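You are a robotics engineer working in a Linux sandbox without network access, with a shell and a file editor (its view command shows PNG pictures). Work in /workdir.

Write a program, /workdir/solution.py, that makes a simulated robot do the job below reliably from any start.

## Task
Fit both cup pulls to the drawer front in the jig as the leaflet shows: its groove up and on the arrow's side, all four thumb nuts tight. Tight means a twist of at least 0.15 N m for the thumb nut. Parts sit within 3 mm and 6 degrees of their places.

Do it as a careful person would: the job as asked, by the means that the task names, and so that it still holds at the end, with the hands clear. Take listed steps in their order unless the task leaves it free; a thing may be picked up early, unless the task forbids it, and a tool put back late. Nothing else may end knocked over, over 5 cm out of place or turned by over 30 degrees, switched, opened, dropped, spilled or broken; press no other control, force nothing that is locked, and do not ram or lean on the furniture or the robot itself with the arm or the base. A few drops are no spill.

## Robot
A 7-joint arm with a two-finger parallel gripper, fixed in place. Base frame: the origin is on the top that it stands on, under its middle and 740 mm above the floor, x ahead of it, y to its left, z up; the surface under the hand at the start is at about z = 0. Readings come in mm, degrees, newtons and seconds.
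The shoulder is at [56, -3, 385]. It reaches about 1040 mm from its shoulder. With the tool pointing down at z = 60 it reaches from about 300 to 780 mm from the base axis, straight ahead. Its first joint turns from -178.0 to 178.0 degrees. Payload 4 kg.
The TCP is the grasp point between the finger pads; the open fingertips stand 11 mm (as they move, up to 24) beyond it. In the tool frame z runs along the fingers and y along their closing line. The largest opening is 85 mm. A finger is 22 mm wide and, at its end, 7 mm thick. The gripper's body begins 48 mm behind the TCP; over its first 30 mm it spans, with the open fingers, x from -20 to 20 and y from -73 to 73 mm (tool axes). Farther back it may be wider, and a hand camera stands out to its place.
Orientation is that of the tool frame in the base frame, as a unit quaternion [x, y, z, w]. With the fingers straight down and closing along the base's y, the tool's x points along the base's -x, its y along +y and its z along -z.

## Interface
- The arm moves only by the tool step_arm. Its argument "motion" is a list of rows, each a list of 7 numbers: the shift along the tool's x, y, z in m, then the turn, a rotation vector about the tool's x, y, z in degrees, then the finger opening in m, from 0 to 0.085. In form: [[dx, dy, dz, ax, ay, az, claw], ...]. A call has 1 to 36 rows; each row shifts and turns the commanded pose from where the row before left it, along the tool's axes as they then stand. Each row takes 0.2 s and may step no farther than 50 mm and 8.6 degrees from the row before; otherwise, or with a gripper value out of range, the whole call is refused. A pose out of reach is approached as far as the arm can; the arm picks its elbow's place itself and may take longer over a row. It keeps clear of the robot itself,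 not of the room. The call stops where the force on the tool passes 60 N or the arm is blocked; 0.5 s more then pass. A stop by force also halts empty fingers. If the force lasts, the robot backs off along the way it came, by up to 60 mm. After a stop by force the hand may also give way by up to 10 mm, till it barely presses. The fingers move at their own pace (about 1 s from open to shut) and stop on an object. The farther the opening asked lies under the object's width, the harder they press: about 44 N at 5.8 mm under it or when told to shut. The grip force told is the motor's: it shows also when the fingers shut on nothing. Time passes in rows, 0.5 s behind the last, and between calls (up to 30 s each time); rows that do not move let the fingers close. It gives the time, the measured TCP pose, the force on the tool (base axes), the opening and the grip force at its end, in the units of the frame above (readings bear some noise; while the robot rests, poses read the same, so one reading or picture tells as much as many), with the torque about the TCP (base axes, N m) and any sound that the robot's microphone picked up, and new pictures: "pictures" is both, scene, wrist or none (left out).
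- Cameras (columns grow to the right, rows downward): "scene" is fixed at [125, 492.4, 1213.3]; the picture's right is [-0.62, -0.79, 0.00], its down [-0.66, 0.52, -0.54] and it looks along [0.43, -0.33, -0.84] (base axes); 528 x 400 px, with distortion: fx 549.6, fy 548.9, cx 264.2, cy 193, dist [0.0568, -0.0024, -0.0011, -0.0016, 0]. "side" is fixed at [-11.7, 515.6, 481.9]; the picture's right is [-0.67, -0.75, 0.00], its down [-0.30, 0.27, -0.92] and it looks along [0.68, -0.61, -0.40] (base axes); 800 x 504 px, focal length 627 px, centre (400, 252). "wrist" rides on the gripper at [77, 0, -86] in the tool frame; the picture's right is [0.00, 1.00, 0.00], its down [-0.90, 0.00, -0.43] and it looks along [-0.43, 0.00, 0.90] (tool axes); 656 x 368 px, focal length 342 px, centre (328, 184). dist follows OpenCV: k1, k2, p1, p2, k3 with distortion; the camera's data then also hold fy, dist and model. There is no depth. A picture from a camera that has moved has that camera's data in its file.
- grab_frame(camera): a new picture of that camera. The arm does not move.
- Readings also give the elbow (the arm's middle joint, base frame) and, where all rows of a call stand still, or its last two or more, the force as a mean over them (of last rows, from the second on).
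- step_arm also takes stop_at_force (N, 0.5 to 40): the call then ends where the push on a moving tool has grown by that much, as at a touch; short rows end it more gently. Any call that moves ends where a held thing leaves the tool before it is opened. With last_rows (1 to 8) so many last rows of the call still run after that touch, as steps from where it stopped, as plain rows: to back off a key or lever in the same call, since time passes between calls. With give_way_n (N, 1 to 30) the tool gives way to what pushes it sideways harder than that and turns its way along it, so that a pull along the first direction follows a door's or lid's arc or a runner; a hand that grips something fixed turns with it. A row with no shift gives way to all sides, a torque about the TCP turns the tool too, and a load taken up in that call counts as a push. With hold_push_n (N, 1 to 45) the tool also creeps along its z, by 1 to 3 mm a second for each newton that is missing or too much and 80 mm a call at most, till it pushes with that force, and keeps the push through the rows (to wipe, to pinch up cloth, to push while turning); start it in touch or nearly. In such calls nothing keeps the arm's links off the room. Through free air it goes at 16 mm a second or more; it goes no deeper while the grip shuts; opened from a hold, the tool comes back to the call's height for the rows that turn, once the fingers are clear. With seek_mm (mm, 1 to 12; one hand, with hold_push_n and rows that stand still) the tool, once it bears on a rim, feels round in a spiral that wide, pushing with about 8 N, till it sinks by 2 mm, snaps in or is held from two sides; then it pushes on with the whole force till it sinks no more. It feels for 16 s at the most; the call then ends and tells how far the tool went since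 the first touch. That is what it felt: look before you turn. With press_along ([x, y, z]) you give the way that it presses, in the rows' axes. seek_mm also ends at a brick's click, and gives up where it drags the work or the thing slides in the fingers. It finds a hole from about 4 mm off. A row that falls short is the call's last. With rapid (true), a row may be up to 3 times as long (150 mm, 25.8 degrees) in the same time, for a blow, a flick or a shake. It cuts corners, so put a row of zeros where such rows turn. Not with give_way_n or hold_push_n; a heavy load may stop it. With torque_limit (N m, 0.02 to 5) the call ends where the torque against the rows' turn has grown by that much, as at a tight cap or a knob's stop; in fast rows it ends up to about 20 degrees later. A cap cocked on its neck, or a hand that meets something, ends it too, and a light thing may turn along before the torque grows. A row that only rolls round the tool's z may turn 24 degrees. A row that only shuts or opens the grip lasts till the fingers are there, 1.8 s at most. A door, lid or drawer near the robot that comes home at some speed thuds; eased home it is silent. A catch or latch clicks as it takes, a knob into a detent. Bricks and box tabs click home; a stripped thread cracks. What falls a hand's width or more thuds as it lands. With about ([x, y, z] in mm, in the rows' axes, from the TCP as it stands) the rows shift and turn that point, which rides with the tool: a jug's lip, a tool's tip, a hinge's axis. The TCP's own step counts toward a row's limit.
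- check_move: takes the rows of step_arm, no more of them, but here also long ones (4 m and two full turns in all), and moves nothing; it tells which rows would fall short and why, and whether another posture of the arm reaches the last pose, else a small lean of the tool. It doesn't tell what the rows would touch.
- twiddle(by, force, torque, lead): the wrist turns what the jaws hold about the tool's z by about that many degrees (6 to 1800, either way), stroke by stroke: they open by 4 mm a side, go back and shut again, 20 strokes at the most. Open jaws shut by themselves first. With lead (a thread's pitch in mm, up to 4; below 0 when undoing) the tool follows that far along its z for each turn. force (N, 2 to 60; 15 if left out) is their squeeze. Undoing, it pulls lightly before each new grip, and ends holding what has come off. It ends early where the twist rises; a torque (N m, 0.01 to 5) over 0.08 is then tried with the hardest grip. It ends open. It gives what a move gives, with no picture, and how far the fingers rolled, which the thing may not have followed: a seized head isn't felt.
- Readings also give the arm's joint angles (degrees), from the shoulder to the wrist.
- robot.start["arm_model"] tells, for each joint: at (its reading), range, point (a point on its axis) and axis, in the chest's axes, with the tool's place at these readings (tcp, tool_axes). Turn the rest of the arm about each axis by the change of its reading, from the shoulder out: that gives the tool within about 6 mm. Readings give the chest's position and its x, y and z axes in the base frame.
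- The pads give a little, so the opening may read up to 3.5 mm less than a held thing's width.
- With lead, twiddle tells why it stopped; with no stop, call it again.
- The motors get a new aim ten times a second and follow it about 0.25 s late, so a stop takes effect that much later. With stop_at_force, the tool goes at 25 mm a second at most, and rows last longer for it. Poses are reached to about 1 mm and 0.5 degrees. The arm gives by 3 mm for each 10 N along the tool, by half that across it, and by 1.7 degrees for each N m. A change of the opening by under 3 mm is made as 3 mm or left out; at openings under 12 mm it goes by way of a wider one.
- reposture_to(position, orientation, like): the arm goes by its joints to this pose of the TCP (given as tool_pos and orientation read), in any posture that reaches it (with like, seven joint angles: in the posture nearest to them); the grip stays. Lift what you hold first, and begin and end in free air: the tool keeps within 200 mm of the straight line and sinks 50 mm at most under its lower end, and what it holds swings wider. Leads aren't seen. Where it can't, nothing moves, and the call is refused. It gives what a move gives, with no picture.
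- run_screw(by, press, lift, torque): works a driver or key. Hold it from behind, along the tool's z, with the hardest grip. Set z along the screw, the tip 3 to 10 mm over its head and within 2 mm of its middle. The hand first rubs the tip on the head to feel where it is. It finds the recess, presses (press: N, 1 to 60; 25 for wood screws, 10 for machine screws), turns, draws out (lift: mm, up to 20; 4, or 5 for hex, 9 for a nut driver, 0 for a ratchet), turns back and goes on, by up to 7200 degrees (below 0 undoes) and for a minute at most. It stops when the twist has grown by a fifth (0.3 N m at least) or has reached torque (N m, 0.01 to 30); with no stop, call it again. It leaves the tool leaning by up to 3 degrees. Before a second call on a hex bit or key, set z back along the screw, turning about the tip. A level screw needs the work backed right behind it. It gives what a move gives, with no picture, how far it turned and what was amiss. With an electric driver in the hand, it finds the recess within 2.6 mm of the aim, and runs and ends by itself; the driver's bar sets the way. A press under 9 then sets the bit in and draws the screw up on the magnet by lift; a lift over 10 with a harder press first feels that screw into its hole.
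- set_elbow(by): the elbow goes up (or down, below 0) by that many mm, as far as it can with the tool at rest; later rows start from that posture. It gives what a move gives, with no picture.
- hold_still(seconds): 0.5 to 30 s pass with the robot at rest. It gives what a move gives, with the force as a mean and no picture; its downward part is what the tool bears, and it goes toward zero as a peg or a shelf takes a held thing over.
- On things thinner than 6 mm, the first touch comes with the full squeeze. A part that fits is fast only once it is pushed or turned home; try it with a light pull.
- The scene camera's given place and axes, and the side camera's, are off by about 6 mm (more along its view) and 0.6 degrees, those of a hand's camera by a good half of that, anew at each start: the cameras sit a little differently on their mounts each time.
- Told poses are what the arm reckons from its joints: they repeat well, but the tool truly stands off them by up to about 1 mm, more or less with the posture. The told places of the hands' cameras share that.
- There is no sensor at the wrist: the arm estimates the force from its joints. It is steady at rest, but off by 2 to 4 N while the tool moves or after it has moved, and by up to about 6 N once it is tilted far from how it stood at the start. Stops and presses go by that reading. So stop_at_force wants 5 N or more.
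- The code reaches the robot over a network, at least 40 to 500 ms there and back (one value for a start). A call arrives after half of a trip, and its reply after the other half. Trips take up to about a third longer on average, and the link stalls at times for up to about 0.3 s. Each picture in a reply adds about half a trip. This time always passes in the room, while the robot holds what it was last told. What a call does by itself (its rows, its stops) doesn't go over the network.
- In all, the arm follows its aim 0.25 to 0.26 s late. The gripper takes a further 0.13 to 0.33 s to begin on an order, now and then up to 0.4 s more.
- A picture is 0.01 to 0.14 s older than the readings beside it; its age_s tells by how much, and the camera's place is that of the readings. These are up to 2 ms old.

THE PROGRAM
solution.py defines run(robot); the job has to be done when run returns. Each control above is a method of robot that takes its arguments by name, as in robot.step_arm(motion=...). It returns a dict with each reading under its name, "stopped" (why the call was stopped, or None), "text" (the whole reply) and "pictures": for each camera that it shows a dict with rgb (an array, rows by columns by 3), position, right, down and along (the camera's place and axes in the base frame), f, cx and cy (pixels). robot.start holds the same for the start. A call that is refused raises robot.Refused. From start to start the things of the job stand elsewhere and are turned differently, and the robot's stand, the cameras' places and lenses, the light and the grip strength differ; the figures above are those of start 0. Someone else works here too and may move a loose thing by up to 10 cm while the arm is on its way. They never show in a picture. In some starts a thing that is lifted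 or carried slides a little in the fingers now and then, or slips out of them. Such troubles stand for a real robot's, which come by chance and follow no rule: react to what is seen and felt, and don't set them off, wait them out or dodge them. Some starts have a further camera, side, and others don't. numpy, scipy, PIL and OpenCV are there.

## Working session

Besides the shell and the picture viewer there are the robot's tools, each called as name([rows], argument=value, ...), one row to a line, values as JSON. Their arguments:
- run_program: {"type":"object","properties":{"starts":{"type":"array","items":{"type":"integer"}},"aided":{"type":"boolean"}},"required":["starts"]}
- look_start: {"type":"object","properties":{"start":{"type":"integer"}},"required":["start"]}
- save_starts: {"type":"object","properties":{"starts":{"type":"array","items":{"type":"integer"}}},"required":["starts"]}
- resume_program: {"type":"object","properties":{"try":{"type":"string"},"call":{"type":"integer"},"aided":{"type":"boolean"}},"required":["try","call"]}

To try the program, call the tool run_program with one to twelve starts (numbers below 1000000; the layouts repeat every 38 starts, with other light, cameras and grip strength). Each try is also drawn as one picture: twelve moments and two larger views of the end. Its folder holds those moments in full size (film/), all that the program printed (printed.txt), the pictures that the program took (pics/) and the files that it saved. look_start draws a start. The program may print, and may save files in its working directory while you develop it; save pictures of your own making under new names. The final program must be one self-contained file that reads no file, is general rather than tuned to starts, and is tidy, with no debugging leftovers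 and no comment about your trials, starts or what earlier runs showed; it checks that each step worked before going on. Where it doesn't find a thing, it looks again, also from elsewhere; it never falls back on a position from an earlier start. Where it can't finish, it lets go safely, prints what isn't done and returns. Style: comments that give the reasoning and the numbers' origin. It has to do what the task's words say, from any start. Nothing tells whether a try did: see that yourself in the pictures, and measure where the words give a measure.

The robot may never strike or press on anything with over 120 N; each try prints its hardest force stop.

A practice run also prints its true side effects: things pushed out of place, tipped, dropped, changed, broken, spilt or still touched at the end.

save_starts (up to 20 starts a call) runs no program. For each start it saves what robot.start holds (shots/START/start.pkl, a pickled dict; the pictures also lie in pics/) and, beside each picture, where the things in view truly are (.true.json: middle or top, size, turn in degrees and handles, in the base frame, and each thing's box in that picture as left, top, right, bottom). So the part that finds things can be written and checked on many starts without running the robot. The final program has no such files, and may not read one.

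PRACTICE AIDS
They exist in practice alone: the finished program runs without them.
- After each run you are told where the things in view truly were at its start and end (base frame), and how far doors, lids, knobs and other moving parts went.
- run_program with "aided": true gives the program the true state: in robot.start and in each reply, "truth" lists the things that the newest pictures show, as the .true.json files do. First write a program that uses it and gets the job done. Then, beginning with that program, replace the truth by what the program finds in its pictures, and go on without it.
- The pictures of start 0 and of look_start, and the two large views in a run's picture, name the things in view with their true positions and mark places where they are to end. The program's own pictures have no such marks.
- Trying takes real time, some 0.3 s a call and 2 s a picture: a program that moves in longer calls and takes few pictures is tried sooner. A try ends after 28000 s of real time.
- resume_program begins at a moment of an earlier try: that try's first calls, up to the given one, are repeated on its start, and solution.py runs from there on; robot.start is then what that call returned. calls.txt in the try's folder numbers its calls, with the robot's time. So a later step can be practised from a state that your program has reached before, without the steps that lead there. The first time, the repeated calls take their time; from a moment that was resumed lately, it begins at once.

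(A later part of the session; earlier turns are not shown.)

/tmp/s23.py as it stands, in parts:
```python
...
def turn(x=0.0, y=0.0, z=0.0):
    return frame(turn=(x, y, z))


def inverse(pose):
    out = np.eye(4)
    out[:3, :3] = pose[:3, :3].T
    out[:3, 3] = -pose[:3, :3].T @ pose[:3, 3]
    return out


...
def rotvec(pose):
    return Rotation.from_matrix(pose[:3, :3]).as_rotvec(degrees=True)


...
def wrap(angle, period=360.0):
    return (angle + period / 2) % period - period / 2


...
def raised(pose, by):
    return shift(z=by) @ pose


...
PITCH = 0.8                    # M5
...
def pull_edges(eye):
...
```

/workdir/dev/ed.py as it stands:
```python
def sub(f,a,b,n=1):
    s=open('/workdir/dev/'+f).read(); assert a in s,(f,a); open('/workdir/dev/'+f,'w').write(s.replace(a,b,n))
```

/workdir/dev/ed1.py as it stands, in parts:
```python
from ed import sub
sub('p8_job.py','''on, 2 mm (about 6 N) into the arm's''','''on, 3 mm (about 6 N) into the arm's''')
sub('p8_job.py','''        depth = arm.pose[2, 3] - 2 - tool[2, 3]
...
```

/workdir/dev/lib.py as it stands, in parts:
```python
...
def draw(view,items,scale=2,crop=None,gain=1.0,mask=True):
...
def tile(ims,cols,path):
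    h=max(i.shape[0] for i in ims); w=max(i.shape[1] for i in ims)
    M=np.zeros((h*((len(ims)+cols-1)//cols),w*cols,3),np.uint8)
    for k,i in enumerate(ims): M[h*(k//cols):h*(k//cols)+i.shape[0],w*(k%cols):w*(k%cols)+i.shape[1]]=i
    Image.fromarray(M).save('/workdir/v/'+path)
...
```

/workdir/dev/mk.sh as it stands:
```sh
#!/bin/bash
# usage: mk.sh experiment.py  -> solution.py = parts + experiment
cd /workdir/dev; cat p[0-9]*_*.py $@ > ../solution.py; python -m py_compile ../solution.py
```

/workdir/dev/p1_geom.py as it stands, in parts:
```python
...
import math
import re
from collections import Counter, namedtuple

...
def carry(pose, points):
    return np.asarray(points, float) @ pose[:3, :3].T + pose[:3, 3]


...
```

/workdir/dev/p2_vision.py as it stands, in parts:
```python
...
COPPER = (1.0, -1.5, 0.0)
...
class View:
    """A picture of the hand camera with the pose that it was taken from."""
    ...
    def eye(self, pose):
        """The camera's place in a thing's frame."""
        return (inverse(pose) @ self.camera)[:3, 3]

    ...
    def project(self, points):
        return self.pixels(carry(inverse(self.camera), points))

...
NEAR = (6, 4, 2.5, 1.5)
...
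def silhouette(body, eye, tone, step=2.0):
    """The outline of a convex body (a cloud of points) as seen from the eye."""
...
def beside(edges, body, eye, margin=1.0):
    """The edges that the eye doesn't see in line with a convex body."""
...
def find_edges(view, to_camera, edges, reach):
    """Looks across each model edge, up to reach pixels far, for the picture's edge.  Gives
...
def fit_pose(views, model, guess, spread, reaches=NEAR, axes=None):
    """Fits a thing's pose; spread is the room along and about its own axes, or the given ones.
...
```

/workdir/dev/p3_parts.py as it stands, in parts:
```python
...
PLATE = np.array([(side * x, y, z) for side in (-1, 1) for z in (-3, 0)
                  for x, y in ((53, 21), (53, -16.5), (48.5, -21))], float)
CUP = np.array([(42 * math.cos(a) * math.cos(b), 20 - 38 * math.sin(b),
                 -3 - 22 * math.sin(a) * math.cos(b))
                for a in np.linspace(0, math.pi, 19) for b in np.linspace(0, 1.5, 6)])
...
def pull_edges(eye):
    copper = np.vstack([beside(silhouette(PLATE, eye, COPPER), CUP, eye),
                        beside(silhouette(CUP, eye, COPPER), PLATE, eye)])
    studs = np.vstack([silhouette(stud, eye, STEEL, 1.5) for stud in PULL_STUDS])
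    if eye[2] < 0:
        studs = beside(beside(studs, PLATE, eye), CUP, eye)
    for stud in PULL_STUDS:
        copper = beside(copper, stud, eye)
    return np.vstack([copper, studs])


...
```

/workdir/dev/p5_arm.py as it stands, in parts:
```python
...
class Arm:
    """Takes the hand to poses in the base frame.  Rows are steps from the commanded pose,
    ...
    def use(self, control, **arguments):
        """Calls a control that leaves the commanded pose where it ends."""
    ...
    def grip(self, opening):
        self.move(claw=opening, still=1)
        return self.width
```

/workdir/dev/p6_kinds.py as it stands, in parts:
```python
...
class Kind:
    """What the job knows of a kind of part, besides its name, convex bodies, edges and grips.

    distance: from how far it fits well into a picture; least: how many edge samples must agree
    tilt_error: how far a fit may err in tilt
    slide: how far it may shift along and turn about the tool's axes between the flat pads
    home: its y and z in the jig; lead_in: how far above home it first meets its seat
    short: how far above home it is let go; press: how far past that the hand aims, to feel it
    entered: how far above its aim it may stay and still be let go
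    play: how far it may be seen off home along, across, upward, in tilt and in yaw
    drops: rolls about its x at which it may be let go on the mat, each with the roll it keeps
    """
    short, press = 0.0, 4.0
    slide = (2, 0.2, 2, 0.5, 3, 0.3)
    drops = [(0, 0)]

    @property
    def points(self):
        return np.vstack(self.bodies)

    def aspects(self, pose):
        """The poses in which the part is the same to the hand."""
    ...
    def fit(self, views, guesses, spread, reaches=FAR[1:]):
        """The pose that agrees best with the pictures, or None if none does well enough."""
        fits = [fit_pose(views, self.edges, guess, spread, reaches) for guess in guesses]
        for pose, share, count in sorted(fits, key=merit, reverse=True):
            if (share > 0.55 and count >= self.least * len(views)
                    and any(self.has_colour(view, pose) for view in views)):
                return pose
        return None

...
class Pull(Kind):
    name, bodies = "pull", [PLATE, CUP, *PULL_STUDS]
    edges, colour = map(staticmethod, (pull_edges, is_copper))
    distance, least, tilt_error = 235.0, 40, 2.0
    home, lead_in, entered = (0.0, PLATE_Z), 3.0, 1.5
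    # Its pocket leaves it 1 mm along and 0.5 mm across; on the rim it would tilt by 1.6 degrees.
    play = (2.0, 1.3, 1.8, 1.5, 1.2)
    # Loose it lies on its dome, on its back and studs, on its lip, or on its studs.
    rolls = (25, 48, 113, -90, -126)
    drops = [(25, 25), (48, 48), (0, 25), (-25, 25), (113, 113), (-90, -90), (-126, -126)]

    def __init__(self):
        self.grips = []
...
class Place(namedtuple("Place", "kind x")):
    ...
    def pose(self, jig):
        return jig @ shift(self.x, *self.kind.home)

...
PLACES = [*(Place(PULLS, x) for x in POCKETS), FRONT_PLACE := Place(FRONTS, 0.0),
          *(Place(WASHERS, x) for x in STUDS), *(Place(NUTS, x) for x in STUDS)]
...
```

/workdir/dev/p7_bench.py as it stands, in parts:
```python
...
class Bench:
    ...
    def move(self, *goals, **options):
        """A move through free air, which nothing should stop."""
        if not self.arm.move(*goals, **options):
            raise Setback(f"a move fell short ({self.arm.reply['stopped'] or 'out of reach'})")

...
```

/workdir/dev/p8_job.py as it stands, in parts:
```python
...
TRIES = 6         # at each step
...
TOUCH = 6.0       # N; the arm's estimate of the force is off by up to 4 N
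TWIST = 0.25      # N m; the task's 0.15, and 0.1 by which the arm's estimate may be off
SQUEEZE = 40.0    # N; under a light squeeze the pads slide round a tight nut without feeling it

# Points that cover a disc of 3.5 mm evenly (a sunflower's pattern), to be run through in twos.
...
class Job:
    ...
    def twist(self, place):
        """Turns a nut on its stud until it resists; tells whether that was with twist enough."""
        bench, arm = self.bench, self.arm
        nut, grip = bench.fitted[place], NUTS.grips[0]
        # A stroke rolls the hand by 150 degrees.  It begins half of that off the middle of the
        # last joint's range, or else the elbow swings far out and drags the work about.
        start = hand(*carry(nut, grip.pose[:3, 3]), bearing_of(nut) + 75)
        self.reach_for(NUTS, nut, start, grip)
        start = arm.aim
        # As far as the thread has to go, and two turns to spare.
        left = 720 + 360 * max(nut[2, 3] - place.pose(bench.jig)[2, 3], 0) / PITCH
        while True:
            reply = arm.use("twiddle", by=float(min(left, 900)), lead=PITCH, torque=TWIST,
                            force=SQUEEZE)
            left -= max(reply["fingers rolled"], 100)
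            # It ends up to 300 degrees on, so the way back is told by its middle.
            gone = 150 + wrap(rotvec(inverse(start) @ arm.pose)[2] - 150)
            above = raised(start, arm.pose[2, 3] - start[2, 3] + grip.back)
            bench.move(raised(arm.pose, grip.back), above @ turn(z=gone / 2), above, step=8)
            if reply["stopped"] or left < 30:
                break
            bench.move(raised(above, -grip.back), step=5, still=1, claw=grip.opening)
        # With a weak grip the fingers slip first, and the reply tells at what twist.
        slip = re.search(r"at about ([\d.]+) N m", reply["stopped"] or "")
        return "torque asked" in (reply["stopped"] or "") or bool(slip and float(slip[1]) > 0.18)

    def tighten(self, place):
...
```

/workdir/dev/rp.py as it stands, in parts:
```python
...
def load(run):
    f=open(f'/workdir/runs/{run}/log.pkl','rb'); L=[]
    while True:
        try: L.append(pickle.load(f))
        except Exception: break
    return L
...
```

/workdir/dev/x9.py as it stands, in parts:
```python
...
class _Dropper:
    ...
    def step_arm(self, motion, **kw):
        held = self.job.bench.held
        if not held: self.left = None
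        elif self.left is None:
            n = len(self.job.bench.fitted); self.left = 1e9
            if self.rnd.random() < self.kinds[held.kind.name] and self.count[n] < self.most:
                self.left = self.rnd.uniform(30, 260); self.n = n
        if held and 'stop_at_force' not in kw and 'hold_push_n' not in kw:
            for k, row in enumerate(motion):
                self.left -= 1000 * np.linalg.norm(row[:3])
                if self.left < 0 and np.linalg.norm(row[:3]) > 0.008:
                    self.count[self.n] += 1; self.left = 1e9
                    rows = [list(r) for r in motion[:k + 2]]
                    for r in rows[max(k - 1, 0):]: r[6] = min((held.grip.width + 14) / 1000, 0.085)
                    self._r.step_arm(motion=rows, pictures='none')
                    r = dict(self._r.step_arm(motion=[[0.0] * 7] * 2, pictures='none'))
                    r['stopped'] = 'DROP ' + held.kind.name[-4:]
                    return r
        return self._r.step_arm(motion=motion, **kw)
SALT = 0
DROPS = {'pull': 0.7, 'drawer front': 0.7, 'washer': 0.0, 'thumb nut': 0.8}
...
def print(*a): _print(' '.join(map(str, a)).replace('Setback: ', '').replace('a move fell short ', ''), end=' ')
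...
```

```bash
cd /workdir/dev; grep -n twiddle ../runs/025_start52/calls.txt | head -4; cat > x10.py <<'E'

def run(robot):
    arm = Arm(robot); arm.claw = 31; start = arm.aim; out = open('exp.txt', 'w')
    def P(*a, **k): print(*a, file=out, flush=True, **k)
    def nut():
        T = [t for t in arm.reply.get('truth', []) if 'nut' in t['name'] and np.hypot(*(np.array(t['centre'][:2]) - arm.pose[:2, 3])) < 8]
        return T and T[0]['yaw']
    def roll(): return rotvec(inverse(start) @ arm.pose)[2]
    def show(tag): P(tag, 'roll %.1f' % roll(), 'nut', nut(), 'g', arm.reply['gripper_force'], (arm.reply['stopped'] or '')[:40], arm.reply.get('heard', ''))
    def home(pic='wrist'):
        arm.grip(31)
        gone = 150 + wrap(roll() - 150); z = arm.pose[2, 3] - start[2, 3]
        up = raised(start, z + 22)
        arm.move(raised(arm.pose, 22), up @ turn(z=gone / 2), up, step=8); arm.move(raised(start, z), step=5, still=2, pictures=pic)
    arm.use('twiddle', by=320.0, lead=0.8, torque=0.25, force=40.0); home(); show('home')
    start = arm.aim
    strong = arm.grip(0) and arm.reply['gripper_force'] > 30
    if strong:
        for lim in (0.08, 0.08, 0.12, 0.12, 0.16, 0.16, 0.2, 0.2, 0.24, 0.24, 0.28, 0.28, 0.32, 0.32, 0.36, 0.36, 0.4, 0.4, 0.45, 0.5, 0.6):
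            arm.grip(0); arm.move(arm.aim @ turn(z=34), step=2, torque_limit=lim, pictures='wrist'); show('lim %.2f' % lim)
            arm.grip(31); arm.move(start, step=8, still=2)
        return
    arm.move(arm.aim @ turn(z=120), step=8, pictures='wrist'); show('run'); arm.grip(31); arm.move(start, step=8, still=2)
    for shut, lims in ((0, (0.04, 0.06, 0.08, 0.1, 0.12)), (1, (0.16, 0.18, 0.2, 0.22, 0.24, 0.26))):
        for lim in lims:
            P('shut', shut, 'lim', lim, end=': ')
            for k in range(5):
                arm.grip(0 if shut else 31); arm.move(start @ turn(z=64), step=8, torque_limit=lim); P('%.0f' % roll(), end=' ')
                arm.grip(31); arm.move(start, step=8, still=2, pictures='wrist' if k == 4 and shut else 'none')
            P(nut())
E
./mk.sh x10.py
```

```text
161:161 516.3 s twiddle
164:164 590.2 s twiddle
167:167 630.9 s twiddle
193:193 761.6 s twiddle
```

resume_program(try="025_start45", call=181, aided=true)

```text
start 45: the program ran to its end; ended at 1111 s after 228 calls; force stops 0; side effects: none; picture: runs/027_start45/film.png
truly, at the start (base frame, mm): drawer front middle [600.0, -143.0, 27.0], turned -180.0 degrees; copper cup pull middle [865.0, -90.0, 41.0], turned -180.0 degrees; copper cup pull middle [865.0, 25.0, 41.0], turned -180.0 degrees; thick washer middle [365.0, -110.0, 19.0], turned -180.0 degrees; thick washer middle [305.0, -110.0, 19.0], turned -180.0 degrees; thick washer middle [365.0, -55.0, 19.0], turned -180.0 degrees; thick washer middle [305.0, -55.0, 19.0], turned -180.0 degrees; thumb nut middle [365.0, 15.0, 16.0], turned 180.0 degrees; thumb nut middle [305.0, 15.0, 16.0], turned 180.0 degrees; thumb nut middle [365.0, 75.0, 16.0], turned 180.0 degrees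; thumb nut middle [305.0, 75.0, 16.0], turned 180.0 degrees; pull jig middle [600.0, -40.0, 32.0], turned -180.0 degrees
truly, at the end (base frame, mm): drawer front middle [601.0, -40.0, 63.0], turned 180.0 degrees; copper cup pull middle [675.0, -40.0, 57.0], turned 179.0 degrees; copper cup pull middle [525.0, -40.0, 57.0], turned 180.0 degrees; thick washer middle [643.0, -46.0, 72.0], turned 180.0 degrees; thick washer middle [493.0, -46.0, 72.0], turned 179.0 degrees; thick washer middle [707.0, -46.0, 72.0], turned 180.0 degrees; thick washer middle [557.0, -46.0, 72.0], turned -179.0 degrees; thumb nut middle [365.0, 15.0, 16.0], turned 180.0 degrees; thumb nut middle [305.0, 15.0, 16.0], turned 180.0 degrees; thumb nut middle [707.0, -47.0, 80.0], turned 142.0 degrees; thumb nut middle [305.0, 75.0, 16.0], turned 180.0 degrees; pull jig middle [600.0, -40.0, 32.0], turned 180.0 degrees; drawer project board middle [600.0, -20.0, 19.0], turned 180.0 degrees; drawer leaflet middle [569.0, -350.0, 133.0], turned -175.0 degrees
```

resume_program(try="025_start52", call=166, aided=true)

```text
start 52: the program ran to its end; ended at 781 s after 89 calls; force stops 0; side effects: none; picture: runs/028_start52/film.png
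truly, at the start (base frame, mm): drawer front middle [600.0, -143.0, 27.0], turned -180.0 degrees; copper cup pull middle [865.0, -90.0, 41.0], turned -180.0 degrees; copper cup pull middle [865.0, 25.0, 41.0], turned -180.0 degrees; thick washer middle [365.0, -110.0, 19.0], turned -180.0 degrees; thick washer middle [305.0, -110.0, 19.0], turned -180.0 degrees; thick washer middle [365.0, -55.0, 19.0], turned -180.0 degrees; thick washer middle [305.0, -55.0, 19.0], turned -180.0 degrees; thumb nut middle [365.0, 15.0, 16.0], turned 180.0 degrees; thumb nut middle [305.0, 15.0, 16.0], turned 180.0 degrees; thumb nut middle [365.0, 75.0, 16.0], turned 180.0 degrees; thumb nut middle [305.0, 75.0, 16.0], turned 180.0 degrees; drawer leaflet middle [473.0, -364.0, 133.0], turned -162.0 degrees; pull jig middle [600.0, -40.0, 32.0], turned -180.0 degrees
truly, at the end (base frame, mm): drawer front middle [600.0, -39.0, 63.0], turned 180.0 degrees; copper cup pull middle [674.0, -40.0, 57.0], turned 179.0 degrees; copper cup pull middle [525.0, -39.0, 57.0], turned 180.0 degrees; thick washer middle [643.0, -45.0, 72.0], turned 179.0 degrees; thick washer middle [493.0, -45.0, 72.0], turned -174.0 degrees; thick washer middle [707.0, -46.0, 72.0], turned 179.0 degrees; thick washer middle [557.0, -45.0, 72.0], turned -178.0 degrees; thumb nut middle [706.0, -46.0, 80.0], turned 140.0 degrees; thumb nut middle [305.0, 15.0, 16.0], turned 180.0 degrees; thumb nut middle [365.0, 75.0, 16.0], turned 180.0 degrees; thumb nut middle [305.0, 75.0, 16.0], turned 180.0 degrees; pull jig middle [600.0, -40.0, 32.0], turned 180.0 degrees; drawer project board middle [600.0, -20.0, 19.0], turned 180.0 degrees; drawer leaflet middle [473.0, -364.0, 133.0], turned -162.0 degrees
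```

```bash
cd /workdir; cat runs/027_start45/exp.txt; cat runs/028_start52/exp.txt
```

```text
home roll 0.1 nut -145.0 g 0.1  
run roll 119.7 nut 150.0 g 20.7  
shut 0 lim 0.04: 64 64 64 4 36 150.0
shut 0 lim 0.06: 64 64 27 10 64 150.0
shut 0 lim 0.08: 19 13 64 64 13 150.0
shut 0 lim 0.1: 64 11 64 64 41 150.0
shut 0 lim 0.12: 64 32 64 64 64 150.0
shut 1 lim 0.16: 6 28 64 3 2 149.0
shut 1 lim 0.18: 3 3 2 7 64 148.0
shut 1 lim 0.2: 4 10 12 4 64 147.0
shut 1 lim 0.22: 4 4 64 64 32 146.0
shut 1 lim 0.24: 6 4 34 64 64 144.0
shut 1 lim 0.26: 64 11 64 63 39 142.0
home roll 0.2 nut -143.0 g 0.0  
lim 0.08 roll 0.9 nut -144.0 g 41.9 stopped in row 2: the torque grew by the 
lim 0.08 roll 2.6 nut -146.0 g 41.9 stopped in row 3: the torque grew by the 
lim 0.12 roll 33.7 nut -179.0 g 41.6  
lim 0.12 roll 2.8 nut 177.0 g 41.6 stopped in row 3: the torque grew by the 
lim 0.16 roll 4.4 nut 173.0 g 41.9 stopped in row 3: the torque grew by the 
lim 0.16 roll 3.5 nut 171.0 g 41.5 stopped in row 3: the torque grew by the 
lim 0.20 roll 4.9 nut 169.0 g 41.6 stopped in row 3: the torque grew by the 
lim 0.20 roll 10.7 nut 164.0 g 42.3 stopped in row 7: the torque grew by the 
lim 0.24 roll 1.1 nut 165.0 g 41.7 stopped in row 3: the torque grew by the 
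lim 0.24 roll 26.6 nut 152.0 g 41.8 stopped in row 15: the torque grew by th 
lim 0.28 roll 1.7 nut 149.0 g 41.8 stopped in row 3: the torque grew by the 
lim 0.28 roll 1.4 nut 148.0 g 42.1 stopped in row 3: the torque grew by the 
lim 0.32 roll 1.4 nut 148.0 g 41.8 stopped in row 3: the torque grew by the 
lim 0.32 roll 1.9 nut 148.0 g 42.1 stopped in row 3: the torque grew by the 
lim 0.36 roll 1.3 nut 148.0 g 41.7 stopped in row 3: the torque grew by the 
lim 0.36 roll 1.6 nut 148.0 g 42.1 stopped in row 3: the torque grew by the 
lim 0.40 roll 1.9 nut 147.0 g 41.5 stopped in row 3: the torque grew by the 
lim 0.40 roll 33.1 nut 145.0 g 41.8  
lim 0.45 roll 33.5 nut 143.0 g 42.1  
lim 0.50 roll 33.6 nut 141.0 g 41.8  
lim 0.60 roll 33.7 nut 140.0 g 42.4  
```

```bash
cd /workdir/dev
cat > /tmp/e.py <<'E'
from ed import sub
sub('p1_geom.py','import re\n','')
sub('p8_job.py','''TWIST = 0.25      # N m; the task's 0.15, and 0.1 by which the arm's estimate may be off
SQUEEZE = 40.0    # N; under a light squeeze the pads slide round a tight nut without feeling it
''','''TWIST = 0.3       # N m; twice the least that the task asks for
SQUEEZE = 40.0    # N; about the hardest grip, for the pads hold only 0.01 N m for each newton
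# A weak hand slides round a nut at 0.2 N m without telling.  The nut is then as tight as that
# hand can make it, and must still be felt to resist this much.
PROOF = 0.16
''')
sub('p8_job.py','''            reply = arm.use("twiddle", by=float(min(left, 900)), lead=PITCH, torque=TWIST,
                            force=SQUEEZE)
''','''            torque = TWIST if left > 30 else PROOF
            reply = arm.use("twiddle", by=float(np.clip(left, 150, 900)), lead=PITCH,
                            torque=torque, force=SQUEEZE)
''')
sub('p8_job.py','''            if reply["stopped"] or left < 30:
                break
            bench.move(raised(above, -grip.back), step=5, still=1, claw=grip.opening)
        # With a weak grip the fingers slip first, and the reply tells at what twist.
        slip = re.search(r"at about ([\\d.]+) N m", reply["stopped"] or "")
        return "torque asked" in (reply["stopped"] or "") or bool(slip and float(slip[1]) > 0.18)
''','''            resists = "torque asked" in (reply["stopped"] or "")
            if resists or torque == PROOF:
                return resists
            bench.move(raised(above, -grip.back), step=5, still=1, claw=grip.opening)
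''')
E
PYTHONPATH=.:$PYTHONPATH python /tmp/e.py
cat > ps3.py <<'E'
from lib import *
import lib,pickle
S=pickle.load(open('/tmp/pset.pkl','rb'))
def mk(d):
    v=View.__new__(View); v.__dict__.update(d); return v
ims=[]
for r,i,P,ds in S:
    if (r[-2:],i) in (('23',79),('33',78),('21',42),('23',15)):
        vs=[mk(d) for d in ds]; q,sh,c=fit_pose(vs,pull_edges,P,(3,3,4,5,5,3),NEAR)
        for v in vs:
            e,at,nrm,con=find_edges(v,inverse(v.camera)@q,pull_edges(v.eye(q)),1.5)
            miss=((v.project(carry(q,e[:,:3]))-at)*nrm).sum(1); ok=(abs(miss)<1)&(con>.05)
            u,w=v.project(q[:3,3]).astype(int); h=85
            ims.append(draw(v,[(q,e[ok],(0,255,0)),(q,e[~ok],(255,0,255))],2.2,(max(u-h,0),max(w-h,0),u+h,w+h),1.2,mask=False))
tile(ims,4,'a.png')
E
python ps3.py
```

```text
(no output)
```

View /workdir/v/a.png

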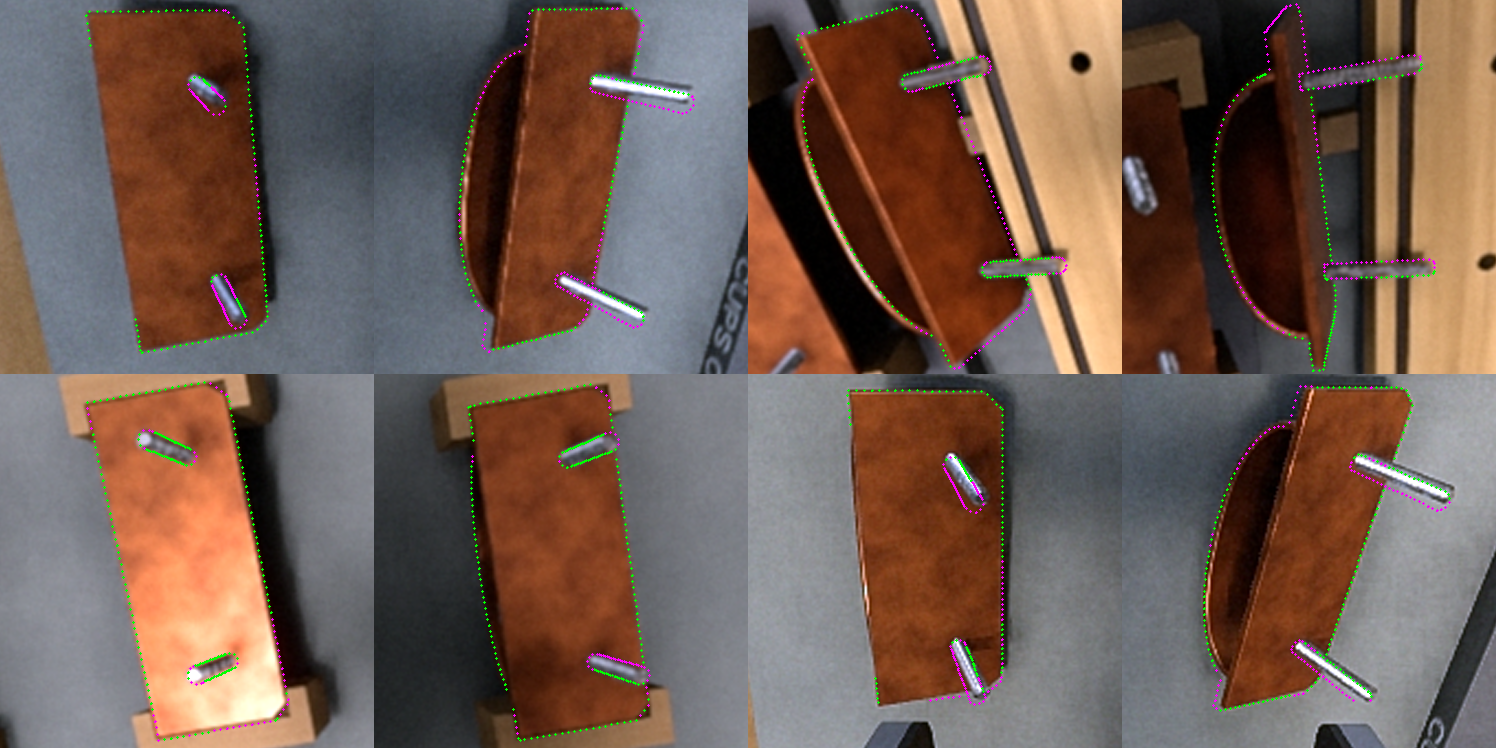

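```bash
cd /workdir/dev; cat > /tmp/e.py <<'E'
from ed import sub
sub('p3_parts.py','((53, 21), (53, -16.5), (48.5, -21))','((52.5, 21), (52.5, -16.5), (48, -21))')
sub('p3_parts.py','(42 * math.cos(a) * math.cos(b), 20 - 38 * math.sin(b),','(43 * math.cos(a) * math.cos(b), 20 - 39 * math.sin(b),')
sub('p3_parts.py','beside(silhouette(PLATE, eye, COPPER), CUP, eye),','beside(silhouette(PLATE, eye, COPPER), CUP, eye, -0.5),')
sub('p6_kinds.py','''    distance: from how far it fits well into a picture; least: how many edge samples must agree
''','''    distance: from how far it fits well into a picture
    least, agreement: how many of its edge samples must agree with a picture, and what share
''')
sub('p6_kinds.py','''    short, press = 0.0, 4.0
''','''    agreement, short, press = 0.55, 0.0, 4.0
''')
sub('p6_kinds.py','if (share > 0.55 and count','if (share > self.agreement and count')
sub('p6_kinds.py','''    distance, least, tilt_error = 235.0, 40, 2.0
''','''    # Its studs gleam on one side and are lost on the other, which costs a fifth of the samples.
    distance, least, agreement, tilt_error = 235.0, 40, 0.48, 2.0
''')
E
PYTHONPATH=.:$PYTHONPATH python /tmp/e.py; for s in 36 41 42; do echo == $s; grep -B2 -A6 SETB ../runs/025_start$s/trace.txt | cut -c1-130; done; grep -h SLID ../runs/025_start*/trace.txt | head -30
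```

```text
== 36
#207 measure nut (365.8 75.1 21.9|-0.2 1.3 1.6) true 365 75 16 y180 t0
#211  took lean 0 roll 3 w 21.6 cost 0
#213 SETBACK a move fell short (stopped in row 8: the held thing left the tool
#216 jig (600.9 -41.4 0.5|0.7 -0.0 0.0)
#218 measure nut (446.1 26.9 22.5|0.2 1.3 0.4) true 445 27 16 y172 t0
#222  took lean 0 roll 63 w 21.6 cost 0
#225  seat (0.1 1.0 -0.0|-0.7 0.0 -0.0)
#230  in (0.1 1.3 5.7|89.2 0.0 -0.1)
#235 measure nut (558.1 -46.5 91.7|90.6 0.1 4.0) true 558 -46 85 y-129 t0
== 41
#47 measure pull (864.8 125.7 38.6|0.0 -0.2 -0.8) true 865 125 41 y-180 t0
#51  took lean 20 roll 9 w 41.6 cost 0
#52 SETBACK a move fell short (stopped in row 2: the held thing left the tool
#55 jig (599.9 60.5 0.1|-0.0 0.0 -0.0)
#57 measure pull (867.2 125.6 39.7|0.8 -1.2 -0.7) true 868 125 43 y-180 t2
#61  took lean 20 roll 8 w 41.6 cost 0
#65  seat (0.1 0.2 -0.2|-0.0 -0.0 -0.0)
#75  rub True
#76  in (-0.5 -0.9 -0.6|0.0 0.1 0.0)
== 42
#72 measure front (600.3 -193.4 36.0|-0.0 0.0 -0.0) true 600 -193 27 y-180 t0
#76  took lean 0 roll -20 w 58.1 cost 0
#78 SETBACK a move fell short (stopped in row 4: the held thing left the tool
#80 jig (600.3 -90.3 0.8|-0.1 0.0 -0.0)
#82 measure front (603.0 -182.9 35.8|-0.0 0.0 -0.3) true 603 -183 27 y-180 t0
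#86  took lean 0 roll -19 w 58.1 cost 0
#89  seat (0.1 0.0 0.0|0.3 -0.0 0.0)
#94  in (0.3 0.4 0.3|0.5 -0.0 0.0)
#99 measure front (600.7 -90.2 71.8|0.3 -0.0 -0.1) true 601 -90 63 y-180 t0
#21  SLID (-0.1 -0.1 -1.1|-0.1 -1.9 -0.3)
#53  SLID (-0.4 -0.1 -1.1|0.0 -1.2 -0.1)
#23  SLID (-0.4 0.1 -0.9|-0.0 -1.8 -0.1)
#141  SLID (0.6 -0.0 -1.4|-0.0 -1.9 0.0)
#21  SLID (-0.8 0.2 -0.7|0.2 -1.9 -0.1)
#50  SLID (-1.4 0.2 -0.1|0.1 -1.4 -0.1)
#21  SLID (-0.5 0.2 0.1|0.2 -1.4 -0.2)
#21  SLID (-0.9 0.1 -0.1|0.0 -1.5 -0.2)
#21  SLID (-1.8 0.1 0.9|0.1 -1.1 -0.2)
#50  SLID (-3.5 0.1 4.9|0.1 4.2 -0.3)
```

```bash
cd /workdir/dev; cat > t23.py <<'E'
from rp import load
import glob,numpy as np,os
for run in sorted(r.split('/')[-1] for r in glob.glob('/workdir/runs/0*_start*') if os.path.exists(r+'/log.pkl') and int(r.split('/')[-1][:3])>=17):
    try: L=load(run)
    except Exception as e: continue
    for i,(n,k,r) in enumerate(L):
        if 'left the tool' in (r.get('stopped') or ''):
            j=i-1
            while j>0 and L[j-1][2].get('gripper_force',0)>8: j-=1
            p0=np.array(L[j][2]['tool_pos']); p=np.array(r['tool_pos'])
            print(run,i,'w',L[j][2]['grip_width'],'calls',i-j,'dt %.1f'%(r['time']-L[j][2]['time']),'up %.0f side %.0f'%(p[2]-p0[2],np.hypot(*(p-p0)[:2])),r['stopped'][11:18],'of',len(k['motion']))
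E
python t23.py
```

```text
018_start10 201 w 16.7 calls 3 dt 5.3 up 90 side 215 row 11: of 16
018_start10 310 w 21.7 calls 4 dt 8.5 up 91 side 1 row 9:  of 14
018_start10 421 w 22.0 calls 3 dt 5.2 up 98 side 188 row 9:  of 14
018_start7 20 w 41.7 calls 2 dt 2.6 up 52 side 1 row 2:  of 2
020_start10 166 w 22.0 calls 3 dt 3.7 up 32 side 78 row 5:  of 20
020_start10 181 w 22.0 calls 3 dt 3.9 up 45 side 84 row 5:  of 18
023_start26 253 w 22.0 calls 3 dt 4.0 up 69 side 78 row 5:  of 14
023_start26 264 w 22.0 calls 3 dt 5.0 up 102 side 130 row 12: of 12
023_start28 88 w 58.0 calls 3 dt 4.0 up 84 side 35 row 5:  of 10
023_start32 392 w 21.1 calls 2 dt 1.9 up 12 side 0 row 1:  of 1
024_start22 87 w 69.1 calls 2 dt 3.4 up 39 side 0 row 2:  of 2
024_start22 253 w 21.1 calls 3 dt 7.1 up 20 side 77 row 16: of 16
025_start36 213 w 21.6 calls 3 dt 4.1 up 77 side 128 row 8:  of 18
025_start41 52 w 41.6 calls 2 dt 2.8 up 40 side 1 row 2:  of 2
025_start42 78 w 58.1 calls 3 dt 3.5 up 73 side 24 row 4:  of 10
```

```bash
cd /workdir/dev; cat > x11.py <<'E'

DROPS.update({'pull': 0.0, 'drawer front': 1.0}); SPAN = (105, 215); TRIES = 3
def _steps(self):
    for place in PLACES[:3]:
        if place not in self.bench.fitted: yield self.fit_part, place
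Job.steps_left = _steps
E
sed -i 's/self.rnd.uniform(30, 260)/self.rnd.uniform(*SPAN)/; s/^SALT = 0/SALT = 0; SPAN = (30, 260)/' x9.py; ./mk.sh x9.py x11.py xl.py
```

```text
(no output)
```

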